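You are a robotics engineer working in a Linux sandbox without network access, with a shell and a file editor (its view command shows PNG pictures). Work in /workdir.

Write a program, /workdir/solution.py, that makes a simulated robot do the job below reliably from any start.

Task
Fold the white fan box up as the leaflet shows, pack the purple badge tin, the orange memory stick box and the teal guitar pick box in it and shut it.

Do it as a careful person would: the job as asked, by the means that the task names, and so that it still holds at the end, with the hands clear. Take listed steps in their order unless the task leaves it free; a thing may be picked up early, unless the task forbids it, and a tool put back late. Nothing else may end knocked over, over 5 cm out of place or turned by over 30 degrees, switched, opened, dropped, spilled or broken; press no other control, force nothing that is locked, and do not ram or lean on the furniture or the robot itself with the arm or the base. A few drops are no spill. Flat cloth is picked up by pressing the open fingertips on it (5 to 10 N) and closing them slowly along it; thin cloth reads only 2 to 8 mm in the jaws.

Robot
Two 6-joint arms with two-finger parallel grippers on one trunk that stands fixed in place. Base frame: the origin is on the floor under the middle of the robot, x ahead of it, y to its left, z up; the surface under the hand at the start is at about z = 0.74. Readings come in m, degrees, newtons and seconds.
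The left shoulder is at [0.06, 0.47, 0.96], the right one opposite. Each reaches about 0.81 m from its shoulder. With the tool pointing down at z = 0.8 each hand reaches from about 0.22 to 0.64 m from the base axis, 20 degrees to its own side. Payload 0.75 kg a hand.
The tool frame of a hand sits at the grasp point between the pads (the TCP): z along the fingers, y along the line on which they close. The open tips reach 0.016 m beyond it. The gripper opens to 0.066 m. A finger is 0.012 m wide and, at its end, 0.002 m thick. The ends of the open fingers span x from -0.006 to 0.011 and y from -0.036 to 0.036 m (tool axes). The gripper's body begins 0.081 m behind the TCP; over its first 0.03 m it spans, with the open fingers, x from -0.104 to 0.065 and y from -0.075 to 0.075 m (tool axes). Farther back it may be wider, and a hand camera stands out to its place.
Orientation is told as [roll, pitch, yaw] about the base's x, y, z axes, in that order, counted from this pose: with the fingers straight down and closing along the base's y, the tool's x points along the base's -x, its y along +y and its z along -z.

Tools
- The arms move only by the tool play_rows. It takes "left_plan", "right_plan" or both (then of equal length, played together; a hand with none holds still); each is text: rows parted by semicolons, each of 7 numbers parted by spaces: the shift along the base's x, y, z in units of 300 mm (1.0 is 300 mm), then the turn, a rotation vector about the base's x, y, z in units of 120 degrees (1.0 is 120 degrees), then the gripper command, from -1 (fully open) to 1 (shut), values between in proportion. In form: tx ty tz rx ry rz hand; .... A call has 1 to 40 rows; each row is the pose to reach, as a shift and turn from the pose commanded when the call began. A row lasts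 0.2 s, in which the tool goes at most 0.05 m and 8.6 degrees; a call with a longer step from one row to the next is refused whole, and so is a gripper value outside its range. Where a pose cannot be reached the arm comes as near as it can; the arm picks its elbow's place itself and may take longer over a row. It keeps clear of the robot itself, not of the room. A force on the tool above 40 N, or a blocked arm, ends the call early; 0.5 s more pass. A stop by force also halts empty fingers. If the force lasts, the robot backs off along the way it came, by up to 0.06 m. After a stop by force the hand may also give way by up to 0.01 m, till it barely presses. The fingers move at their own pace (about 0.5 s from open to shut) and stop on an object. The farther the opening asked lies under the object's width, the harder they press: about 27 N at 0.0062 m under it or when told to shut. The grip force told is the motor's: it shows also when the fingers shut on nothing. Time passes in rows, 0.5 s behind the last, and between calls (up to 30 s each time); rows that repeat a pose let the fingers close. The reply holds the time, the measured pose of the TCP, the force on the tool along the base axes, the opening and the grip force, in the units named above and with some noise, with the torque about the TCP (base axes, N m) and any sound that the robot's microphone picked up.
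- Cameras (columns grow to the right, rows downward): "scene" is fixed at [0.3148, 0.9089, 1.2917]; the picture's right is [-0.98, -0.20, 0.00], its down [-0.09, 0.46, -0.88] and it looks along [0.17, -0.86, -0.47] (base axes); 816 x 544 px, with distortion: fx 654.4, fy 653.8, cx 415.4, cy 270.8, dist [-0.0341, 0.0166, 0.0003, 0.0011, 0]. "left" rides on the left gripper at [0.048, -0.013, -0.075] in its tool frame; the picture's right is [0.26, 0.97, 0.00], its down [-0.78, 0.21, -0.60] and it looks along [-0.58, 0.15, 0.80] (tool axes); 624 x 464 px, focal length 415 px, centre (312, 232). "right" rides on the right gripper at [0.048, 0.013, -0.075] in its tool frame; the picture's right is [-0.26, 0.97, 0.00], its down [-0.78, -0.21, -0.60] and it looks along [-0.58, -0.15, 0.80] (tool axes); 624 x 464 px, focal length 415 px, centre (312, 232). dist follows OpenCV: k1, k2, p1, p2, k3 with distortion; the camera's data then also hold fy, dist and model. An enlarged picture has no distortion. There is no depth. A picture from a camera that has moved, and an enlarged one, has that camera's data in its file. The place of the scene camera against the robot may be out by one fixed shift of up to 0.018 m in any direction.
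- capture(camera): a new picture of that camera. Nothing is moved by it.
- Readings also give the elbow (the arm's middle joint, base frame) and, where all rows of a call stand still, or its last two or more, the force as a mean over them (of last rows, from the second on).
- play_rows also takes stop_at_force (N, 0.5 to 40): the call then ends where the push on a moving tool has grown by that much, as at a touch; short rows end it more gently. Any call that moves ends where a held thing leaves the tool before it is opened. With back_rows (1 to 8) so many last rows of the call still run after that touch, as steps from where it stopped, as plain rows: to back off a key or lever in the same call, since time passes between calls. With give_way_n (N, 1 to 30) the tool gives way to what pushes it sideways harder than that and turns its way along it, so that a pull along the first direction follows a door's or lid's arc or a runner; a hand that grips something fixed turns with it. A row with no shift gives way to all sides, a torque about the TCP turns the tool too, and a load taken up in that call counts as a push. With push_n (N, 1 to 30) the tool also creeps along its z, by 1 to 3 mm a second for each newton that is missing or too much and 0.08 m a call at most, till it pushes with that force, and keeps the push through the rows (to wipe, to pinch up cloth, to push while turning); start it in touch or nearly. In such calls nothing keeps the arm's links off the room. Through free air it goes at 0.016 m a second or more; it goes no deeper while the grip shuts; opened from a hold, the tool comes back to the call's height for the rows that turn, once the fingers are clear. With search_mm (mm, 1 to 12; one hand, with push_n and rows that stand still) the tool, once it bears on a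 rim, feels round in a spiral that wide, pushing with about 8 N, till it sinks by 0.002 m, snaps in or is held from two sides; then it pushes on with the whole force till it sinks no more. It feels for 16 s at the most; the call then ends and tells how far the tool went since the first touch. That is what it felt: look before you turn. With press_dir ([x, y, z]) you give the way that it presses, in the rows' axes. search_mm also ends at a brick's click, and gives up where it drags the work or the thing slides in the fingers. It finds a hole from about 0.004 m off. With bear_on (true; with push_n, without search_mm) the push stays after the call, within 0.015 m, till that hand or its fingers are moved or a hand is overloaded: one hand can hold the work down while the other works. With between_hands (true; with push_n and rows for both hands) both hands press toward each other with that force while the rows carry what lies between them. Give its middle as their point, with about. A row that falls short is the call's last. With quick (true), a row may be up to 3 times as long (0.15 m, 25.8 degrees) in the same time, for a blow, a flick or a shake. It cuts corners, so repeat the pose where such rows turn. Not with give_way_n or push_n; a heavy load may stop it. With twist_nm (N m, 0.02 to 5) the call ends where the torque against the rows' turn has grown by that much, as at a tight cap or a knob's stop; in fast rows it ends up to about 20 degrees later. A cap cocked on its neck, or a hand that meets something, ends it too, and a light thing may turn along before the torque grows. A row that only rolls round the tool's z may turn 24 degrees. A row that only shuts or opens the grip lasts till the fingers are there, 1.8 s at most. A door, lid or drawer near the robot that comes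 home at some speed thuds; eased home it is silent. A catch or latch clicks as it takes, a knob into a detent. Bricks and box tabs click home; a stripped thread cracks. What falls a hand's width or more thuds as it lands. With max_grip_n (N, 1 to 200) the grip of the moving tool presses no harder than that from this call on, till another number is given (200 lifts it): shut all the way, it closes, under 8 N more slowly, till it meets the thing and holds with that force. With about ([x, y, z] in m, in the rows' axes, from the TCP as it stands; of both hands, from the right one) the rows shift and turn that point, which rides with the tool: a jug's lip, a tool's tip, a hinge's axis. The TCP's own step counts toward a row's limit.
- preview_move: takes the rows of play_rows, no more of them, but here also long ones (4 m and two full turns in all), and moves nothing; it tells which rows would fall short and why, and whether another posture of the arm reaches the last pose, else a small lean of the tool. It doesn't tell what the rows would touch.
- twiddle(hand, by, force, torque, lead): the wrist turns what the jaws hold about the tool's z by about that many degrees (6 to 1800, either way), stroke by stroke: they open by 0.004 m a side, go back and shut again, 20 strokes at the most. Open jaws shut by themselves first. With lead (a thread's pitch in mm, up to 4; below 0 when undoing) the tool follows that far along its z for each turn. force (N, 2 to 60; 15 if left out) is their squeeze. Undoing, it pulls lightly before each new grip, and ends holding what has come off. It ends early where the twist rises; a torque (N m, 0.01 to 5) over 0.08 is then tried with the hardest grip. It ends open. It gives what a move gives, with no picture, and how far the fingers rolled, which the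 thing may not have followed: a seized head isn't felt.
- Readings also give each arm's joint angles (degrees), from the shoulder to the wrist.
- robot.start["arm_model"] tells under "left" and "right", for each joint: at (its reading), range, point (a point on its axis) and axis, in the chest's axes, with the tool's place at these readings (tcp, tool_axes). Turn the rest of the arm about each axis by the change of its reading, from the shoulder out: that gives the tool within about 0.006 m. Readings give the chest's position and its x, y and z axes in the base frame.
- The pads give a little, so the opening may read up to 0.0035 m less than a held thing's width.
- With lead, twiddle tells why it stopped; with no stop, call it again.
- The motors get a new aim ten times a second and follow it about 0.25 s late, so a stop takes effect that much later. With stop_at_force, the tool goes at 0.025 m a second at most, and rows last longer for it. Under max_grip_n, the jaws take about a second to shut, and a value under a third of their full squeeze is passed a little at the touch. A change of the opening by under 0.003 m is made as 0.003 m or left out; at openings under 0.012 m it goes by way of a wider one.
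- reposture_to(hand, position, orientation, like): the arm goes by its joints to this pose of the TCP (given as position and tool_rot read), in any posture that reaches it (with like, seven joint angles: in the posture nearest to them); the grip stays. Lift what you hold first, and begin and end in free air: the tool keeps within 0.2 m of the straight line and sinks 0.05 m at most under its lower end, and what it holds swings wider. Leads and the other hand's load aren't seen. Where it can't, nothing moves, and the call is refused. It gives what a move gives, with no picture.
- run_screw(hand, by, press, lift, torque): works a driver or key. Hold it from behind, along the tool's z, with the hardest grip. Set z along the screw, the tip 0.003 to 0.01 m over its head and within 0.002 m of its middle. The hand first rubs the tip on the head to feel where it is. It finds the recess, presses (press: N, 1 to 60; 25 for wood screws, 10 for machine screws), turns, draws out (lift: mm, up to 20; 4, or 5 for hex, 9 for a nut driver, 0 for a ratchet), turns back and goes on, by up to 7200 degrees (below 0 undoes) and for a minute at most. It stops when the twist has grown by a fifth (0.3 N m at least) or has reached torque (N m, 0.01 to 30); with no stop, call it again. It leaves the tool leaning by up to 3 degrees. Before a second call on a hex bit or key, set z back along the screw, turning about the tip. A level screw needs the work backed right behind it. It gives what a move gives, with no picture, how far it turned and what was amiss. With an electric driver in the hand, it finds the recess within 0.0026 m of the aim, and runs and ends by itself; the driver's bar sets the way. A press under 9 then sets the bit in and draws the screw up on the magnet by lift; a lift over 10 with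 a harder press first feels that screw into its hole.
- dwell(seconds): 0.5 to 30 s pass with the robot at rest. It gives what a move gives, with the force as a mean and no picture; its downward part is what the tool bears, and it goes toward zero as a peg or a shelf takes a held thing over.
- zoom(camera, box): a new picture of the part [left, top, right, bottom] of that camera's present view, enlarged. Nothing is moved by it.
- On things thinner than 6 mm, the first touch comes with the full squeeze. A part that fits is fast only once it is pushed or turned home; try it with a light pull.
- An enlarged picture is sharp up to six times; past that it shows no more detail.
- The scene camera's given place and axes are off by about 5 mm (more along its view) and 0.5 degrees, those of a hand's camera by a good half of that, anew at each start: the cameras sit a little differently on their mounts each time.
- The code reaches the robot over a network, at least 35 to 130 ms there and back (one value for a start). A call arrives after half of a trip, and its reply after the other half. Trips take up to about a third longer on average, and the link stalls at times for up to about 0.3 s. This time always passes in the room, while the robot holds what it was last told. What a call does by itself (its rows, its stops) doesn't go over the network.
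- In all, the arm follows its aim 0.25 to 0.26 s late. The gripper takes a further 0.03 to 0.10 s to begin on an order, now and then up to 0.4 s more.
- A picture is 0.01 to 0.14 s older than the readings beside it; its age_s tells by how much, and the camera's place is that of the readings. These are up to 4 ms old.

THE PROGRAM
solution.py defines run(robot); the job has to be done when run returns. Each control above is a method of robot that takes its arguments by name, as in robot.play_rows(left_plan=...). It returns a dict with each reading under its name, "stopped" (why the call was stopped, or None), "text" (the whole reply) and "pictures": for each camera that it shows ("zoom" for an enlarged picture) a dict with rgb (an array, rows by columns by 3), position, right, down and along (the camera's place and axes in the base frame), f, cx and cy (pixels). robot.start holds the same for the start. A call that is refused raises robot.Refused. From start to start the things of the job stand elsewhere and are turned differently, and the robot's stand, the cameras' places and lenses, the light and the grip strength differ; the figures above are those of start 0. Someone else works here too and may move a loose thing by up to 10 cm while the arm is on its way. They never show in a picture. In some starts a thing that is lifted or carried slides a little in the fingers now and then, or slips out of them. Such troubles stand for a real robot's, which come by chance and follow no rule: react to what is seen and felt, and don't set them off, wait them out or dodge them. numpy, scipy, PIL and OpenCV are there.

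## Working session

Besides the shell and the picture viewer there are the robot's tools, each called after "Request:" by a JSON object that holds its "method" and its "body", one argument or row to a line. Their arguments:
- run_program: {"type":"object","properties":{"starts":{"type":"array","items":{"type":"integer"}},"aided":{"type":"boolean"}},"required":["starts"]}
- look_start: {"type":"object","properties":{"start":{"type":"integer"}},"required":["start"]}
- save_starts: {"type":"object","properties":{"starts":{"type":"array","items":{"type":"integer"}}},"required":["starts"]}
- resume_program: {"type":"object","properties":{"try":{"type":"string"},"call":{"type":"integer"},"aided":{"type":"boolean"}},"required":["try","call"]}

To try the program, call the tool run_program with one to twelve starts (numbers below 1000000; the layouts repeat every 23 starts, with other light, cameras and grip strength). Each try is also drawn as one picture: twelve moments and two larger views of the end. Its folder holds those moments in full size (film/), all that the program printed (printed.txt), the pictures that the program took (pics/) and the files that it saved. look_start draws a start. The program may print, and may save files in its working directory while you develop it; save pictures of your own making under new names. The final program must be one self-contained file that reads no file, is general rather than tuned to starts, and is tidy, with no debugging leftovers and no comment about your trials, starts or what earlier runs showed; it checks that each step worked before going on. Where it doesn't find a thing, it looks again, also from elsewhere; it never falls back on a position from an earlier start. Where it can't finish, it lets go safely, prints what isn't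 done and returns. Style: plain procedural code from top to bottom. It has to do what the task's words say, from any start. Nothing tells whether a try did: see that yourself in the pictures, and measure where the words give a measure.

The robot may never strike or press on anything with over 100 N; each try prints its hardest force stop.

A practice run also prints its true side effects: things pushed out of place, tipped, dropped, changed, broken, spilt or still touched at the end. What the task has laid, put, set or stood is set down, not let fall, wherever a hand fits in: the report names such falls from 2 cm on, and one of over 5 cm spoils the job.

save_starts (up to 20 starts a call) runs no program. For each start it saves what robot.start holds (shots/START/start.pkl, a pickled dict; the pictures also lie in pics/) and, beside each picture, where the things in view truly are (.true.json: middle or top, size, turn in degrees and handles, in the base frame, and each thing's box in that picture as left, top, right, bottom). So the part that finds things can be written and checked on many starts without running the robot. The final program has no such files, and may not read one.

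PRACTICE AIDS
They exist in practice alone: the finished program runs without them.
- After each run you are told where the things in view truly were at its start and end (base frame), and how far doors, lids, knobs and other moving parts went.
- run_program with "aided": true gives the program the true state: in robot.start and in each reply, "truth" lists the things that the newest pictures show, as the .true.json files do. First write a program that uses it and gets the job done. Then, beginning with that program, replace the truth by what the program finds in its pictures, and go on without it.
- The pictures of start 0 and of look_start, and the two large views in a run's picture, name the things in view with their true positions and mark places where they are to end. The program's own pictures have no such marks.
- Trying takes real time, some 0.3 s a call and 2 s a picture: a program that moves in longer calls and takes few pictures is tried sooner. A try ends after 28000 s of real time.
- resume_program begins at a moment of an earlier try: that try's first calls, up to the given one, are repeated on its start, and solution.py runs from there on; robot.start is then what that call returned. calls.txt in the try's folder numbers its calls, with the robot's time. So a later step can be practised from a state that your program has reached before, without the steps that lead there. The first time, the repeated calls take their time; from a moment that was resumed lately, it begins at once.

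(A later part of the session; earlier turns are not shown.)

```bash
cd /workdir && cat dev/final.py && cat dev/lint.py && cat dev/build.py && cat src/a_arm.py
```

```text
import glob,re,sys
s=''.join(open(f).read() for f in sorted(glob.glob('/workdir/src/[a-y]*.py')))
out=[]
for l in s.split('\n'):
    if l.endswith('# DEV'):continue
    if l.endswith('  # DEV+'):l=re.sub(r'^(\s*)[\w, ]+ = ',r'\1',l[:-8])
    out.append(l)
s='\n'.join(out).replace('def job(robot, first=0):\n','def run(robot):\n    set_up(robot)\n').rstrip('\n')+'\n'
s=re.sub(r'\n{4,}','\n\n\n',s)
compile(s,'solution.py','exec');open(sys.argv[1] if len(sys.argv)>1 else '/workdir/solution.py','w').write(s)
import ast,sys,builtins,symtable
src=open(sys.argv[1]).read();top=symtable.symtable(src,'x','exec')
G={s.get_name() for s in top.get_symbols() if s.is_assigned() or s.is_imported() or s.is_namespace()}
used=set()
def walk(t):
    for s in t.get_symbols():
        n=s.get_name()
        if (s.is_global() or t is top) and s.is_referenced():
            used.add(n)
            if n not in G and not hasattr(builtins,n):print('undefined',n,'in',t.get_name())
    for c in t.get_children():walk(c)
walk(top)
print('unused globals',G-used-{'run'})
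for f in ast.walk(ast.parse(src)):
    if isinstance(f,ast.FunctionDef):
        st={n.id for n in ast.walk(f) if isinstance(n,ast.Name) and isinstance(n.ctx,ast.Store)}|{a.arg for a in f.args.args}
        ld={n.id for n in ast.walk(f) if isinstance(n,ast.Name) and isinstance(n.ctx,ast.Load)}
        if st-ld-{'_'}:print('unused in',f.name,st-ld-{'_'})
print(len(src.split('\n')),'lines; longest',max(map(len,src.split('\n'))))
import sys,glob,base64,zlib
# build.py experiment.py [state.pkl]
s=''.join(open(f).read() for f in sorted(glob.glob('/workdir/src/*.py')))
if len(sys.argv)>2:s+='\nBLOB=%r\n'%base64.b64encode(zlib.compress(open(glob.glob(sys.argv[2])[0],'rb').read()))
else:s+='\nBLOB=None\n'
s+=open(sys.argv[1]).read()
compile(s,'solution.py','exec');open('/workdir/solution.py','w').write(s)
import re
from contextlib import suppress

import numpy as np
import cv2
from scipy.optimize import least_squares
from scipy.spatial.transform import Rotation

UP = np.array([0.0, 0.0, 1.0])
DOWN = np.diag([-1.0, 1.0, -1.0])
HANDS = ('left', 'right')
TABLE = 0.74
OPEN = 0.066
TIP = 0.016
BAR = (.175, .834)  # front and top of the robot's bar that carries the shoulders
JOINTS = [0, 1, 3, 4, 5, 6]
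SOFTNESS = np.array([.9, .26, .25, 1.0, .9, 4.0])  # degrees that each joint gives under 1 N m
FELT_SOFTNESS = np.array([.65, .28, .21, .73, .25, 2.3])  # the same, under 1 N m of the force reading
STATE = {}
ARM = {h: {} for h in HANDS}


class Stuck(Exception):
    """A step could not be done."""


class Moved(Exception):
    """A thing is not where it was last seen."""


# ---------------------------------------------------------------- poses

def sin(deg):
    return np.sin(np.radians(deg))


def cos(deg):
    return np.cos(np.radians(deg))


def unit(v):
    return np.asarray(v, float) / np.linalg.norm(v)


def exp(w):
    return cv2.Rodrigues(np.asarray(w, float))[0]


def log(R):
    return Rotation.from_matrix(R).as_rotvec()


def rot(axis, deg):
    return exp(unit(axis) * np.radians(deg))


def pose(p=(0, 0, 0), R=np.eye(3)):
    T = np.eye(4)
    T[:3, :3], T[:3, 3] = R, p
    return T


def inv(T):
    return pose(-T[:3, :3].T @ T[:3, 3], T[:3, :3].T)


def apply(T, X):
    return np.asarray(X, float) @ T[:3, :3].T + T[:3, 3]


def turn_about(point, axis, deg):
    R = rot(axis, deg)
    return pose(np.asarray(point, float) - R @ point, R)


def between(A, B, t):
    return pose(A[:3, 3] + (B[:3, 3] - A[:3, 3]) * t, exp(log(B[:3, :3] @ A[:3, :3].T) * t) @ A[:3, :3])


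def apart(A, B):
    """Distance and angle in degrees between two poses."""
    return np.linalg.norm(A[:3, 3] - B[:3, 3]), np.degrees(np.linalg.norm(log(A[:3, :3] @ B[:3, :3].T)))


def axes(z, y):
    """Tool orientation with the fingers along z, closing along y."""
    z = unit(z)
    y = unit(np.asarray(y, float) - z * np.dot(y, z))
    return np.column_stack([np.cross(y, z), y, z])


# ---------------------------------------------------------------- arms

def chain(h, q):
    """Tool pose, Jacobian and joint places for joint angles q."""
    m = ARM[h]
    T, turns, points = m['chest'], [], []
    for axis, point, angle in zip(m['axis'], m['point'], q - m['at']):
        turns.append(T[:3, :3] @ axis)
        points.append(T[:3, :3] @ point + T[:3, 3])
        R = exp(axis * np.radians(angle))
        T = T @ pose(point - R @ point, R)
    T = T @ m['tool']
    turns, points = np.array(turns), np.array(points)
    return T, np.vstack([np.cross(turns, T[:3, 3] - points).T, turns.T]), points


def fk(h, q):
    return chain(h, q)[0]


def ik(h, T, q):
    """Joint angles near q for tool pose T, or None."""
    q = np.array(q, float)
    for _ in range(40):
        F, J, _ = chain(h, q)
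        e = np.r_[T[:3, 3] - F[:3, 3], cv2.Rodrigues(T[:3, :3] @ F[:3, :3].T)[0].ravel()]
        if np.abs(e).max() < 2e-5:
            return q
        d = np.degrees(np.linalg.solve(J.T @ J + 1e-6 * np.eye(6), J.T @ e))
        q += d * min(1, 25 / np.abs(d).max())
    return None


def joint_room(h, q):
    """Degrees left to the nearest joint limit or singular posture; below 0 if q is not usable."""
    if q is None:
        return -99.0
    low, high = ARM[h]['range'].T
    return min((q - low - 6).min(), (high - 6 - q).min(), q[2] - 22, 158 - q[2], abs(q[4]) - 8)


def postures(h, T):
    """The usable elbow-up joint angles for tool pose T."""
    found = []
    wrist = T[:3, 3] - .2 * T[:3, 2] - shoulder(h)
    if not .12 < np.linalg.norm(wrist) < .59:
        return found
    waist = heading(wrist) * ARM[h]['axis'][0][2]
    for roll in (-90, 90):
        q = ik(h, T, [waist, 25, 90, 0, 60, roll])
        if q is not None:
            break
    if q is not None:
        for flip in (q, q * [1, 1, 1, 1, -1, 1] + [0, 0, 0, 180, 0, 180]):
            flip = (flip + 180) % 360 - 180
            if joint_room(h, flip) > 0:
                found.append(flip)
    return found


def weight_torque(h, q):
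    T, J, points = chain(h, q)
    masses = ((1, .8, (points[1] + points[2]) / 2), (2, .6, (points[2] + points[4]) / 2), (4, .9, points[4] + .08 * T[:3, 2]),
              (5, .1, points[4] + .09 * T[:3, 2] - .07 * T[:3, 0]))
    return np.array([sum(np.cross(c - points[j], -9.81 * m * UP) @ J[3:, j] for k, m, c in masses if k >= j) for j in range(6)])


def servo_error(h, q):
    """Per joint, in degrees: how far it sags under the arm's weight, and how far friction makes it trail."""
    g = weight_torque(h, q)
    return g * [0, -.11, -.11, .3, -.15, -4], np.array([.18, .27 + .07 * abs(g[1]), .38, .18, .22, .15])


def read_pose(h):
    r = STATE['reply']
    return pose(r[h + '_position'], Rotation.from_euler('xyz', r[h + '_tool_rot'], degrees=True).as_matrix() @ DOWN)


def read_joints(h):
    q = np.array(STATE['reply'][h + '_joint angles'])[JOINTS]
    fine = ik(h, read_pose(h), q)
    return q if fine is None or np.abs(fine - q).max() > .5 else fine


def joints(h):
    return read_joints(h) + ARM[h]['offset']


def tool(h):
    return fk(h, joints(h))


def aim(h):
    return fk(h, ARM[h]['q'])


def force(h):
    return np.array(STATE['reply'].get(h + '_mean force', STATE['reply'][h + '_ft_force']))


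def opening(h):
    return STATE['reply'][h + '_finger_gap']


def felt_command(h):
    """The command under which the arm would be where it is and bear the load that it feels."""
    q, reply = read_joints(h), STATE['reply']
    torques = chain(h, q)[1].T @ np.r_[reply[h + '_ft_force'], reply[h + '_wrist_torque']]
    return fk(h, q + servo_error(h, q)[0] - FELT_SOFTNESS * torques)


def set_up(robot):
    start = robot.start
    STATE.update(robot=robot, reply=start, scene=start['pictures']['scene'])
    for h in HANDS:
        m = start['arm_model'][h]
        ARM[h].update({k: np.array(m[k], float)[JOINTS] for k in ('at', 'range', 'point', 'axis')})
        ARM[h].update(chest=pose(start['chest position'], np.array(start['chest axes']).T), offset=np.zeros(6), gap=OPEN,
                      tool=pose(m['tcp'], exp(log(np.array(m['tool_axes']).T))), push=np.zeros(3), load=[])
        ARM[h]['axis'] /= np.linalg.norm(ARM[h]['axis'], axis=1)[:, None]
        ARM[h]['q'] = read_joints(h)
        ARM[h]['sent'] = felt_command(h)


def send(plans, **options):
    """Play rows given as commanded poses and openings. False if the call ended early."""
    rows = {}
    for h, plan in plans.items():
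        last = ARM[h]['sent']
        rows[h + '_plan'] = ';'.join(' '.join('%.6f' % x for x in np.r_[
            (T[:3, 3] - last[:3, 3]) / .3, np.degrees(log(T[:3, :3] @ last[:3, :3].T)) / 120,
            np.clip(1 - 2 * gap / OPEN, -1, 1)]) for T, gap in plan)
    reply = STATE['reply'] = STATE['robot'].play_rows(**rows, **options)
    ended = bool(reply['stopped']) or 'out of reach' in reply['text']
    for h, plan in plans.items():
        ARM[h]['sent'], ARM[h]['gap'] = plan[-1]
    for h in HANDS:
        # A stop makes the robot drop the commands of both hands; so does an overload, which shows only in the lost push.
        sent, felt, here = ARM[h]['sent'], felt_command(h), read_pose(h)
        slack = apart(felt, sent)[0] > .018 and apart(felt, here)[0] < .5 * apart(sent, here)[0] and ARM[h]['push'].any()
        if reply['stopped'] or (ended and h in plans) or slack:
            if not ended: print('SILENT', h, (1000 * (felt_command(h) - ARM[h]['sent'])[:3, 3]).round())  # DEV
            ARM[h].update(sent=felt, q=joints(h), push=np.zeros(3), lost=True)
    CALLS.append((ncall(), {h: (ARM[h]['sent'], read_pose(h), force(h)) for h in HANDS}, reply['text'], list(plans), options))  # DEV
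    for l in reply['text'].split('\n'):  # DEV
        if not l.startswith(('stopped', 'left', 'right', 'chest', 'time', 'stops so')):  # DEV
            print('TEXT', l[:150])  # DEV
    if ended:  # DEV
        print('ENDED', str(reply['stopped'])[:STATE.get('verb', 70)])  # DEV
    return not ended


def play(plans, push=(0, 0, 0), despite='held thing left', **options):
    """Take the hands through lists of (true joint angles, opening), making up for sag and friction. With push the
    commands lie so far beyond that the fingertips press with that force on what they touch. After the kind of stop
    named in despite, such as that for card which springs off the fingers, the plan is taken up again, four times at most."""
    count = max(len(p) for p in plans.values())
    commands = {h: [(ARM[h]['sent'], ARM[h]['gap'])] * count for h in HANDS}
    for h, plan in plans.items():
        press = np.array(push.get(h, (0, 0, 0)) if isinstance(push, dict) else push, float)
        before, way = (ARM[h]['q'], ARM[h].get('way', 0)) if ARM[h]['push'].any() else (joints(h), np.zeros(6))
        commands[h] = []
        for i, (q, gap) in enumerate(plan + plan[-1:] * (count - len(plan))):
            if np.abs(q - before).max() > 1e-3:
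                way = np.clip((q - before) / .06, -1, 1)
            sag, friction = servo_error(h, q)
            T, J, _ = chain(h, q)
            load = ARM[h]['push'] + (press - ARM[h]['push']) * min((i + 1) / min(count, 3), 1)
            give = SOFTNESS * (J.T @ np.r_[load, np.cross(T[:3, 2] * TIP, load)])
            commands[h].append((fk(h, q - ARM[h]['offset'] + sag + way * friction + give), gap))
            before = q
        ARM[h].update(q=before, way=way, push=press)
    goal = {h: {k: ARM[h][k] for k in ('q', 'push')} for h in HANDS}
    at, moving, carry_on = 0, list(plans), 4
    while at < count:
        rows, steps = {h: [] for h in moving}, []
        for i in range(at, count):
            last = {h: rows[h][-1][0] if rows[h] else ARM[h]['sent'] for h in moving}
            n = max(int(max(np.divide(apart(last[h], commands[h][i][0]), (.05, 8.6))) / .97) + 1 for h in moving)
            if len(steps) + n > 40:
                break
            steps += [i] * n
            for h in moving:
                rows[h] += [(between(last[h], commands[h][i][0], (k + 1) / n), commands[h][i][1]) for k in range(n)]
        if send(rows, **options):
            at = steps[-1] + 1
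        elif carry_on and re.search(despite, STATE['reply']['stopped'] or ''):
            row = re.search(r'row (\d+)', STATE['reply']['stopped'])
            at, carry_on = steps[min(max(int(row[1]) - 2, 0), len(steps) - 1)] if row else steps[-1], carry_on - 1
            moving = [h for h in HANDS if h in plans or goal[h]['push'].any()]
        else:
            return False
    for h in moving:
        ARM[h].update(goal[h])
    return True


def line(h, poses, gap=None, step=.03, turn=6.5, start=None):
    """A plan along straight lines through these tool poses."""
    q = ARM[h]['q'] if start is None else start
    A, plan = fk(h, q), []
    for B in poses:
        n = int(max(np.divide(apart(A, B), (step, turn))) + .999) or 1
        for i in range(n):
            q = ik(h, between(A, B, (i + 1) / n), q)
            if joint_room(h, q) < -4:
                raise Stuck('the %s arm does not reach' % h)
            plan.append((q, ARM[h]['gap'] if gap is None else gap))
        A = B
    return plan


def swing(h, goal, gap=None, start=None):
    """A plan straight through joint space."""
    q = ARM[h]['q'] if start is None else start
    way = [fk(h, q + (goal - q) * t) for t in np.linspace(0, 1, 9)]
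    n = int(8 * max(max(np.divide(apart(A, B), (.04, 8))) for A, B in zip(way, way[1:]))) + 1
    return [(q + (goal - q) * (i + 1) / n, ARM[h]['gap'] if gap is None else gap) for i in range(n)]


def move(h, poses, gap=None, step=.03, turn=6.5, **options):
    return play({h: line(h, poses, gap, step, turn)}, **options)


def grip(h, gap, **options):
    return send({h: [(ARM[h]['sent'], gap)]}, **options)


def settle(h, tolerance=.0007, tries=3):
    """Nudge the command until the hand is where it is meant to be."""
    for _ in range(tries):
        off = ARM[h]['q'] - joints(h)
        if np.linalg.norm(apply(aim(h), TIP * UP) - apply(tool(h), TIP * UP)) < tolerance and np.abs(off).max() < .6:
            return
        sag, friction = servo_error(h, ARM[h]['q'])
        rest = read_joints(h) + sag
        lead = ik(h, ARM[h]['sent'], rest) - rest
        way = np.sign(off) * (np.abs(off) > .04)
        lead = np.where(way == 0, lead, way * np.maximum(way * lead, .85 * friction) + off)
        send({h: [(fk(h, rest + lead), ARM[h]['gap'])]})


def resync(h):
    """Make the commanded pose known again by giving it outright, in free air."""
    T = felt_command(h)
    turn = Rotation.from_matrix(T[:3, :3] @ DOWN).as_euler('xyz', degrees=True)
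    STATE['reply'] = STATE['robot'].reposture_to(hand=h, position=T[:3, 3].tolist(), orientation=turn.tolist(),
                                                 like=STATE['reply'][h + '_joint angles'])
    ARM[h].update(sent=T, q=joints(h), lost=False)


def shoulder(h):
    return apply(ARM[h]['chest'], ARM[h]['point'][1])


def heading(v):
    return np.degrees(np.arctan2(v[1], v[0]))


def lifted(T, height):
    return pose(height * UP) @ T


def lowest(h, q):
    """Height of the hand's lowest part over the table."""
    return np.vstack(arm_bodies(h, q, ARM[h]['gap'])[:6])[:, 2].min() - TABLE


def off_bar(h, q):
    """How far the hand keeps from the robot's bar."""
    return np.linalg.norm(np.maximum(np.vstack(arm_bodies(h, q, OPEN)[:6])[:, ::2] - BAR, 0), axis=1).min()


def room_along(h, q, poses):
    """The least joint room on the way through these poses, less something for wide swings of the wrist."""
    try:
        way = np.array([q] + [p for p, _ in line(h, poses, step=.04, turn=10, start=q)])
    except Stuck:
        return -99.0
    return min(min(joint_room(h, p) for p in way), 25) - max(np.abs(np.diff(way, axis=0)).max(initial=0) - 20, 0)


def choose(h, options):
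    """Of several lists of poses, the one that the arm follows best: its index and first joint angles."""
    rated = [(room_along(h, q, poses[1:]), -np.abs(q - ARM[h]['q']).max(), i, q)
             for i, poses in enumerate(options) for q in postures(h, poses[0])]
    if not rated or max(r[0] for r in rated) < -3:
        raise Stuck('the %s arm does not reach' % h)
    STATE['room'] = max(rated, key=lambda r: r[0] + r[1] / 30)[0]  # DEV
    return max(rated, key=lambda r: r[0] + r[1] / 30)[2:]


def way_over(h, goal, clear):
    """Joint angles above the hand and above the goal, between which the hand stays this high over the table."""
    for extra in (0, .04, .08, .12, .16, .2):
        ends = [ik(h, lifted(fk(h, q), max(clear + extra - lowest(h, q), 0)), q) for q in (ARM[h]['q'], goal)]
        if ends[0] is not None and ends[1] is not None and min(
                lowest(h, ends[0] + (ends[1] - ends[0]) * t) for t in np.linspace(0, 1, 12)) > clear - .015:
            return ends
    raise Stuck('the %s arm finds no way' % h)


def travel(h, goal, gap=None, clear=.1):
    """Go to these joint angles over the top of the work, and check that the hand has arrived."""
    clear = max(clear, model_points(SAMPLES, BOX['angles'])[:, 2].max() + .025)
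    for higher in (0, .02, .05):
        here, there = way_over(h, goal, clear + higher)
        plan = line(h, [fk(h, here)], step=.04) + swing(h, there, gap, here)
        if ARM[h].get('lost'):
            if not play({h: plan}):
                continue
            resync(h)
            plan = []
        arrived = play({h: plan + line(h, [fk(h, goal)], gap, start=there)})
        LOG.append((h, ARM[h]['q'], joints(h), ARM[h]['way']))  # DEV
        if arrived and apart(tool(h), aim(h))[0] < .013:
            return
        print('NOT THERE', h, '%.0f' % (1000 * apart(tool(h), aim(h))[0]))  # DEV
        ARM[h]['lost'] = True
    raise Stuck('the %s arm is blocked' % h)
```

```bash
cd /workdir && cat src/b_card.py
```

```text
# ---------------------------------------------------------------- the box as a model
# Box frame: origin on the table under the middle of the floor panel, u to the box's right,
# v towards the lid, z up. Outlines are those of the flat blank, in mm.
THICK = 0.003


def make_panels():
    """name: (parent, hinge point, hinge axis, outline, indices of the outline's creased sides)"""
    def both(points):
        return points + [(-u, v) for u, v in points[::-1]]
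    panels = {
        'floor': (None, (0, 0), (1, 0), both([(86.5, -69), (86.5, 69)]), (0, 1, 2, 3)),
        'front': ('floor', (0, -69), (-1, 0), both([(86.9, -114), (86.9, -69)]), (1, 3)),
        'top': ('front', (0, -114), (-1, 0), both([(83.9, -121), (83.9, -114)]), (1, 3)),
        'inner': ('top', (0, -121), (-1, 0), both([(81, -164.3), (83.9, -121)]), (1,)),
        'back': ('floor', (0, 69), (1, 0), both([(86.9, 69), (86.9, 114.2)]), (1, 3)),
        'lid': ('back', (0, 114.2), (1, 0), both([(82.8, 114.2), (82.8, 242.3)]), (0, 1, 2, 3)),
        'tuck': ('lid', (0, 242.3), (1, 0), both([(77.4, 242.3), (65.7, 278.7)]), (3,))}
    side = [(86.5, -66.4), (131.7, -66.4), (131.7, 66.4), (86.5, 66.4)]
    front_ear = [(89.5, -124.6), (119.8, -124.6), (129.8, -104.2), (129.8, -65.8), (89.5, -65.8)]
    back_ear = [(89.5, 118.1), (119.8, 118.1), (129.8, 98), (129.8, 65.8), (89.5, 65.8)]
    tab = [(30, -164.3), (32, -167.3), (63, -167.3), (65, -164.3)]
    wing = [(82.8, 119.9), (91.8, 122.4), (103.8, 133.2), (119.2, 159.7), (119.2, 221), (82.8, 235.1)]
    for name, s in (('L', -1), ('R', 1)):
        panels['side' + name] = ('floor', (s * 86.5, 0), (0, -s), [(s * u, v) for u, v in side], (0, 2, 3))
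        panels['front_ear' + name] = ('side' + name, (0, -65.8), (-1, 0), [(s * u, v) for u, v in front_ear], (3,))
        panels['back_ear' + name] = ('side' + name, (0, 65.8), (1, 0), [(s * u, v) for u, v in back_ear], (3,))
        panels['wing' + name] = ('lid', (s * 82.3, 0), (0, -s), [(s * u, v) for u, v in wing], (5,))
        panels['tab' + name] = ('inner', (0, -164.3), (-1, 0), [(s * u, v) for u, v in tab], (3,))
    return panels


PANELS = make_panels()


def panel_poses(angles):
    """Pose of every panel (flat coordinates to box frame) for these crease angles."""
    out = {}
    for name, (parent, point, axis, _, _) in PANELS.items():
        p = np.r_[np.array(point) / 1000, THICK / 2]
        R = rot(np.r_[axis, 0], angles.get(name, 0.0))
        out[name] = (out[parent] if parent else np.eye(4)) @ pose(p - R @ p, R)
    return out


def prism(outline):
    """Half-spaces (n, c) with n.x <= c of a panel: its cut sides, then its upper and lower face."""
    a = np.array(outline, float) / 1000
    e = np.roll(a, -1, 0) - a
    n = np.column_stack([e[:, 1], -e[:, 0]]) / np.linalg.norm(e, axis=1)[:, None]
    n *= np.sign(((a - a.mean(0)) * n).sum(1))[:, None]
    return (np.vstack([np.column_stack([n, 0 * n[:, 0]]), UP, -UP]), np.r_[(n * a).sum(1), THICK, 0.0])


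def cast(eye, rays, normals, offsets):
    """Where rays enter a convex body: distance (inf for a miss) and index of the face."""
    along = rays @ normals.T
    with np.errstate(divide='ignore', invalid='ignore'):
        t = (offsets - normals @ eye) / along
    enter = np.where(along < 0, t, -np.inf)
    near, far = enter.max(1), np.where(along > 0, t, np.inf).min(1)
    return np.where((near < far) & (near > 0), near, np.inf), enter.argmax(1)


def finger_points(gap, s):
    """Corners of one finger in the tool frame; s is the side it is on."""
    rings = ((.016, .0065, 0, .002), (-.034, .025, .004, .024), (-.049, .030, .006, .028), (-.085, .022, .007, .028))
    return np.array([(x * w + .0025 - .002 * s, s * (gap / 2 + y), z) for z, w, y0, y1 in rings for x in (-1, 1) for y in (y0, y1)])


def camera_pose(pic):
    return pose(pic['position'], exp(log(np.column_stack([pic['right'], pic['down'], pic['along']]))))


def project(pic, C, X):
    """Pixels and depths of points X for a camera at pose C."""
    q = (X - C[:3, 3]) @ C[:3, :3]
    z = np.maximum(q[:, 2], 1e-4)
    return np.column_stack([q[:, 0] / z * pic['f'] + pic['cx'], q[:, 1] / z * pic['f'] + pic['cy']]), q[:, 2]


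def pixel_rays(pic, C, px):
    return np.column_stack([(px[:, 0] - pic['cx']) / pic['f'], (px[:, 1] - pic['cy']) / pic['f'], np.ones(len(px))]) @ C[:3, :3].T


def edge_samples(spacing=.004):
    """Points along the panels' rims on both faces: panel, point, direction, side index, face height."""
    out = []
    for i, (_, _, _, outline, _) in enumerate(PANELS.values()):
        a = np.array(outline, float) / 1000
        for k in range(len(a)):
            e = a[(k + 1) % len(a)] - a[k]
            n = max(1, int(np.linalg.norm(e) / spacing))
            for t in (np.arange(n) + .5) / n:
                out += [np.r_[i, a[k] + e * t, z, e / np.linalg.norm(e), 0, k] for z in (0, THICK)]
    return np.array(out)


def what_is_seen(poses, eye, rays):
    """For each ray the depth, the panel hit (-1: none) and whether it is hit on a cut side."""
    depth, panel, cut = np.full(len(rays), np.inf), np.full(len(rays), -1), np.zeros(len(rays), bool)
    for i, (name, (_, _, _, outline, creases)) in enumerate(PANELS.items()):
        T = poses[name]
        t, face = cast(T[:3, :3].T @ (eye - T[:3, 3]), rays @ T[:3, :3], *prism(outline))
        nearer = t < depth
        depth[nearer], panel[nearer] = t[nearer], i
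        cut[nearer] = ((face < len(outline)) & ~np.isin(face, creases))[nearer]
    return depth, panel, cut


def visible_edges(pic, C, angles, samples):
    """The model's rim points that show as card against a cut edge (kind 0) or against the table (kind 1)."""
    poses = panel_poses(angles)
    T = np.array(list(poses.values()))[samples[:, 0].astype(int)]
    X = np.einsum('nij,nj->ni', T[:, :3, :3], samples[:, 1:4]) + T[:, :3, 3]
    px, z = project(pic, C, X)
    tangent = project(pic, C, X + 1e-4 * np.einsum('nij,nj->ni', T[:, :3, :3], samples[:, 4:7]))[0] - px
    normal = tangent[:, ::-1] * [1, -1] / (np.linalg.norm(tangent, axis=1)[:, None] + 1e-12)
    h, w = pic['rgb'].shape[:2]
    keep = (z > .02) & (px[:, 0] > 3) & (px[:, 0] < w - 4) & (px[:, 1] > 3) & (px[:, 1] < h - 4)
    samples, X, px, z, normal = samples[keep], X[keep], px[keep], z[keep], normal[keep]
    da, pa, ca = what_is_seen(poses, C[:3, 3], pixel_rays(pic, C, px + 1.3 * normal))
    db, pb, cb = what_is_seen(poses, C[:3, 3], pixel_rays(pic, C, px - 1.3 * normal))
    white_a, white_b = (pa >= 0) & ~ca, (pb >= 0) & ~cb
    own = ((pa == samples[:, 0]) | (pb == samples[:, 0])) & (np.minimum(da, db) > z - .004)
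    edge = what_is_seen(poses, C[:3, 3], pixel_rays(pic, C, px))[0] > z - .0012
    keep = own & edge & (white_a != white_b)
    normal[white_a] *= -1
    kind = np.where(ca | cb, 0, 1)
    return samples[keep], normal[keep], kind[keep]


def channels(pic):
    """Log brightness, greenness and brownness of a picture, kept with it."""
    if 'channels' not in pic:
        rgb = cv2.GaussianBlur(pic['rgb'].astype(np.float32), (0, 0), .7)
        pic['channels'] = np.log(rgb.mean(2) + 25), *(np.log(rgb + 12) @ np.float32(w) for w in ([-.5, 1, -.5], [1, 0, -1]))
    return pic['channels']


def profiles(image, px, normal, reach):
    s = np.arange(-reach, reach + .01, .5)
    at = (px[:, None] + s[None, :, None] * normal[:, None]).astype(np.float32)
    return cv2.remap(image, at[..., 0], at[..., 1], cv2.INTER_LINEAR, borderMode=cv2.BORDER_REPLICATE), s


def edge_response(pic, px, normal, kind, reach):
    """How much each place along the normals looks like the expected edge (0 to about 1)."""
    (l, s), (g, _), (b, _), (hidden, _) = (profiles(image, px, normal, reach + 2) for image in (*channels(pic), pic['hidden']))
    dark, greener, browner = l[:, :-8] - l[:, 8:], g[:, 8:] - g[:, :-8], b[:, 8:] - b[:, :-8]
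    l_step, g_step, b_step = (c[:, 5:-3] - c[:, 3:-5] for c in (l, g, b))
    fine = np.where(kind[:, None] == 0, np.maximum(-l_step, 1.5 * b_step), 2.5 * g_step - .5 * l_step)
    strength = np.where(kind[:, None] == 0, np.maximum(dark / .7, (browner - .05) / .25), np.maximum(greener / .13, (dark - .5) / .7))
    strength = np.clip(strength, 0, 1) * (hidden[:, 4:-4] < .01) * np.clip((.125 - g[:, :-8]) / .06, 0, 1)
    return strength, fine, s[4:-4]


def find_edges(pic, px, normal, kind, reach):
    """Offset along each normal of the best edge nearby, and its strength."""
    strength, fine, s = edge_response(pic, px, normal, kind, reach)
    peak = np.zeros(fine.shape, bool)
    peak[:, 1:-1] = (fine[:, 1:-1] >= fine[:, :-2]) & (fine[:, 1:-1] > fine[:, 2:])
    score = strength * peak * np.exp(-.5 * (s / (.8 * reach)) ** 2) * np.sqrt(np.clip(fine / .3, 0, 1))
    k = np.clip(score.argmax(1), 1, len(s) - 2)
    i = np.arange(len(k))
    a, b, c = fine[i, k - 1], fine[i, k], fine[i, k + 1]
    return s[k] + .25 * np.clip((a - c) / np.minimum(a - 2 * b + c, -1e-6), -1, 1), strength[i, k] * (score[i, k] > .05)


def model_points(samples, angles):
    T = np.array(list(panel_poses(angles).values()))[samples[:, 0].astype(int)]
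    return np.einsum('nij,nj->ni', T[:, :3, :3], samples[:, 1:4]) + T[:, :3, 3]


# ---------------------------------------------------------------- fitting the model to pictures

BOX = {'pose': None, 'angles': dict.fromkeys(PANELS, 0.0)}
SAMPLES = edge_samples()
SLACK = np.array([.0007] * 3 + [.0025] * 3)  # how far a single picture's camera may be from where it is reckoned
SEEN = {'scene': np.zeros(6), 'left': np.zeros(6), 'right': np.zeros(6)}


def shifted(x):
    return pose(x[:3], exp(x[3:]))


def hide_body(mask, pic, C, points):
    """Mark the convex hull of these points, as far as it lies ahead of the camera."""
    local = apply(inv(C), points)
    ahead, behind = local[local[:, 2] > .01], local[local[:, 2] <= .01]
    if len(ahead) and len(behind):
        t = (ahead[:, None, 2] - .01) / (ahead[:, None, 2] - behind[None, :, 2])
        ahead = np.vstack([ahead, (ahead[:, None] + t[..., None] * (behind[None] - ahead[:, None])).reshape(-1, 3)])
    if len(ahead) > 2:
        cv2.fillConvexPoly(mask, cv2.convexHull(project(pic, np.eye(4), ahead)[0].astype(np.int32)), 1)


def corners(x, y, z):
    return np.array([(a, b, c) for a in x for b in y for c in z], float)


def arm_bodies(h, q, gap):
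    """The arm as clouds of points whose hulls cover it: two fingers, then the rest."""
    T, _, points = chain(h, q)
    hand = [finger_points(gap, -1), finger_points(gap, 1), corners((-.03, .03), (-.075, .075), (-.11, -.081)),
            corners((.03, .067), (-.027, .027), (-.105, -.07)), corners((-.106, 0), (-.025, .025), (-.15, -.1)),
            corners((-.035, .035), (-.03, .03), (-.22, -.1))]
    cube = corners(*[(-.03, .03)] * 3)
    return [apply(T, b) for b in hand] + [np.vstack([points[a] + cube, points[b] + cube]) for a, b in ((4, 2), (2, 0))]


def view_pose(view, offset=None, mount=None):
    """Where the camera of a picture truly was."""
    cam = view['camera']
    mount = SEEN[cam] if mount is None else mount
    if cam == 'scene':
        return camera_pose(view) @ shifted(mount)
    return fk(cam, view['q'] + (ARM[cam]['offset'] if offset is None else offset)) @ view['mount'] @ shifted(mount)


def as_view(pic, cam):
    """A picture with what is needed to place it, and with the robot's own parts marked."""
    view = dict(pic, camera=cam, trim=np.eye(4), slack=1)
    if cam != 'scene':
        view['q'] = read_joints(cam)
        view['mount'] = inv(fk(cam, view['q'])) @ camera_pose(pic)
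    C, mask = view_pose(view), np.zeros(pic['rgb'].shape[:2], np.uint8)
    for h in HANDS:
        for body in arm_bodies(h, joints(h), opening(h))[:2 if h == cam else None] + [apply(tool(h), p) for p in ARM[h]['load']]:
            hide_body(mask, view, C, body)
    black = (cv2.GaussianBlur(pic['rgb'].max(2), (0, 0), 1) < 70).astype(np.uint8)
    black = cv2.morphologyEx(black, cv2.MORPH_OPEN, np.ones((17, 17), np.uint8)) & cv2.dilate(mask, np.ones((61, 61), np.uint8))
    view['hidden'] = cv2.dilate(mask | black, np.ones((13, 13), np.uint8)).astype(np.float32)
    keep_view(view)  # DEV
    return view


def look(cam):
    return as_view(STATE['robot'].capture(camera=cam)['pictures'][cam], cam)


def look_from_afar(centre, radius):
    """An enlarged picture of the scene camera around a point."""
    pic = STATE['scene']
    (at,), (depth,) = project(pic, camera_pose(pic) @ shifted(SEEN['scene']), np.array([centre]))
    size = np.array(pic['rgb'].shape[1::-1])
    half = np.minimum(np.array([1, size[1] / size[0]]) * max(radius / depth * pic['f'], size[0] / 12), size / 2)
    at = np.clip(at, half, size - half)
    box = [int(x) for x in np.r_[at - half, at + half]]
    return as_view(STATE['robot'].zoom(camera='scene', box=box)['pictures']['zoom'], 'scene')


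def borne_by(creases):
    """Which of the rim points move with these creases."""
    moving = set(creases)
    for name, (parent, *_) in PANELS.items():
        if parent in moving:
            moving.add(name)
    return np.array([name in moving for name in PANELS])[SAMPLES[:, 0].astype(int)]


def fit(views, spread, reaches, leave_out=()):
    """Fit the box to the edges in these pictures. spread names what may change, and by about how much:
    'box' (6 numbers), creases (degrees), a camera's mount or an arm's joint offsets. Returns the share of
    the expected edge points that was found, and how many were expected."""
    blocks, sigma = {}, []
    for key, s in list(spread.items()) + [(i, SLACK * view['slack']) for i, view in enumerate(views)]:
        s = np.atleast_1d(s)
        blocks[key] = np.arange(len(sigma), len(sigma) + len(s))
        sigma += list(s)
    sigma = np.array(sigma, float)
    x = np.zeros(len(sigma))

    def part(x, key, size=6):
        return x[blocks[key]] if key in blocks else np.zeros(size)

    def angles_of(x):
        return {name: BOX['angles'].get(name, 0.0) + part(x, name, 1)[0] for name in PANELS}

    def eye(x, i):
        cam = views[i]['camera']
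        offset = None if cam == 'scene' else ARM[cam]['offset'] + part(x, cam + ' joints')
        C = view_pose(views[i], offset, SEEN[cam] + part(x, cam))
        return inv(BOX['pose'] @ shifted(part(x, 'box'))) @ C @ views[i]['trim'] @ shifted(part(x, i))

    creases = [k for k in blocks if k in PANELS]
    for reach in reaches:
        H, g = np.eye(len(x)), -x / sigma
        found = wanted = 0
        angles = angles_of(x)
        for i, view in enumerate(views):
            C = eye(x, i)
            samples, normal, kind = visible_edges(view, C, angles, SAMPLES[~borne_by(leave_out)])
            X = model_points(samples, angles)
            px, depth = project(view, C, X)
            free = view['hidden'][px[:, 1].astype(int), px[:, 0].astype(int)] == 0
            if free.sum() < 3:
                continue
            samples, normal, kind, X, px, depth = (a[free] for a in (samples, normal, kind, X, px, depth))
            per_mm = view['f'] / depth / 1000
            span = np.clip(reach * np.median(per_mm), 2.5, 130)
            d, strength = find_edges(view, px, normal, kind, np.round(span))
            wanted += len(samples)
            found += ((strength > .4) & (np.abs(d) < np.maximum(1.5, per_mm))).sum()
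            J = np.zeros((len(d), len(x)))
            for key in [k for k in ('box', view['camera'], view['camera'] + ' joints', i) if k in blocks] + creases:
                for j in blocks[key]:
                    y = x.copy()
                    y[j] += sigma[j] * 1e-3
                    moved = project(view, C, model_points(samples, angles_of(y))) if key in PANELS else project(view, eye(y, i), X)
                    J[:, j] = ((moved[0] - px) * normal).sum(1) * 1e3
            weight = (strength > .4) / (1 + (4 * d / span) ** 2) / (span / 2) ** 2
            H += J.T @ (J * weight[:, None])
            g += J.T @ (weight * d)
        x += sigma * np.linalg.solve(H, g)
    BOX['angles'] = angles_of(x)
    BOX['pose'] = BOX['pose'] @ shifted(part(x, 'box'))
    for cam in SEEN:
        SEEN[cam] = SEEN[cam] + part(x, cam)
    for h in HANDS:
        ARM[h]['offset'] = ARM[h]['offset'] + part(x, h + ' joints')
        ARM[h]['q'] = ARM[h]['q'] + part(x, h + ' joints')
    for i, view in enumerate(views):
        view['trim'] = view['trim'] @ shifted(part(x, i))
    return found / max(wanted, 1), wanted


def agreement(views, angles, samples):
    """How well the pictures bear out the edges of these rim points: each one found counts for, each one missed against."""
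    total = 0.0
    for view in views:
        C = inv(BOX['pose']) @ view_pose(view) @ view['trim']
        seen, normal, kind = visible_edges(view, C, angles, samples)
        px, depth = project(view, C, model_points(seen, angles))
        free = view['hidden'][px[:, 1].astype(int), px[:, 0].astype(int)] == 0
        if free.any():
            reach = np.round(max(.002 * view['f'] / np.median(depth), 2.5))
            d, strength = find_edges(view, px[free], normal[free], kind[free], reach)
            total += (np.minimum(strength / .6, 1) * (1 - .5 * (d / reach) ** 2) - .25).sum()
    return total


def sweep(views, name, low, high):
    """Set a crease to the angle between low and high that fits the pictures best. Returns how well it fits."""
    angles = np.arange(low, high + 1, 2.5)
    scores = [agreement(views, {**BOX['angles'], name: a}, SAMPLES[borne_by([name])]) for a in angles]
    BOX['angles'][name] = angles[np.argmax(scores)]
    return max(scores)


def likeliest(views, options):
    """Set the creases to those of several sets of angles that fit the pictures best."""
    scores = [agreement(views, {**BOX['angles'], **angles}, SAMPLES[borne_by(angles)]) for angles in options]
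    BOX['angles'].update(options[np.argmax(scores)])
    compare('  lk %.0f first %.0f' % (max(scores), scores[0]), options[0])  # DEV


def card_likeness(view):
    """Per pixel, from -1 to 1 and with a border of 0: how much it looks like card that lies, like card that stands
    (which may be in deep shade) and like the table."""
    rgb = cv2.blur(np.log(view['rgb'].astype(np.float32) + 12), (3, 3))
    green = np.clip((rgb @ np.float32([-.5, 1, -.5]) - .04) / .04, 0, 1)
    shade = np.median(rgb[..., 1][(green > .5) & (view['hidden'] == 0)]) - rgb[..., 1]
    plain = np.ptp(rgb, axis=2) < .36
    card = (1 - green) * plain * (rgb[..., 1] > np.log(70)) * np.where(shade < .1, 1, .75)
    maps = 2 * card - 1, np.maximum(2 * card - 1, np.clip(6 * (shade - .35), -1, .4)), .5 * green - card
    return np.pad(maps * (view['hidden'] == 0), ((0, 0), (1, 1), (1, 1)))


def surface(eye):
    """Points that a camera at eye sees of the model and of the table around it, and which of the three looks each should have."""
    grid = np.mgrid[-.26:.26:.013, -.28:.4:.013, :1].transpose(1, 2, 3, 0)[:, :, 0]
    rays, poses = grid.reshape(-1, 3) - eye, panel_poses(BOX['angles'])
    depth, panel, _ = what_is_seen(poses, eye, rays)
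    covered = panel >= 0
    keep = cv2.dilate(covered.reshape(grid.shape[:2]).astype(np.uint8), np.ones((5, 5), np.uint8)).ravel() > 0
    stands = np.array([abs(T[2, 2]) < .8 for T in poses.values()])
    return (eye + rays * np.where(covered, depth, 1)[:, None])[keep], np.where(covered, stands[panel], 2)[keep]


def search(view, reach, turn):
    """Move the model, by up to this far and this many degrees, to where it best covers white card with green table around."""
    looks = card_likeness(view)
    for reach, step, turn, turn_step in ((reach, .012, turn, 5), (.021, .003, min(turn, 6), 1.5)):
        C = inv(BOX['pose']) @ view_pose(view)
        steps = np.arange(-reach, reach + step / 2, step)
        shifts = np.array([(x, y, 0) for x in steps for y in steps])
        best = -np.inf, None
        for yaw in np.arange(-turn, turn + .1, turn_step):
            points, which = surface(rot(UP, -yaw) @ C[:3, 3])
            px = project(view, C, (shifts[:, None] + points @ rot(UP, yaw).T).reshape(-1, 3))[0]
            px = np.clip(px + 1.5, 0, np.array(looks.shape[:0:-1]) - 1).astype(int).reshape(len(shifts), -1, 2)
            score = looks[which, px[..., 1], px[..., 0]].mean(1)
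            if score.max() > best[0]:
                best = score.max(), pose(shifts[score.argmax()], rot(UP, yaw))
        BOX['pose'] = BOX['pose'] @ best[1]
```

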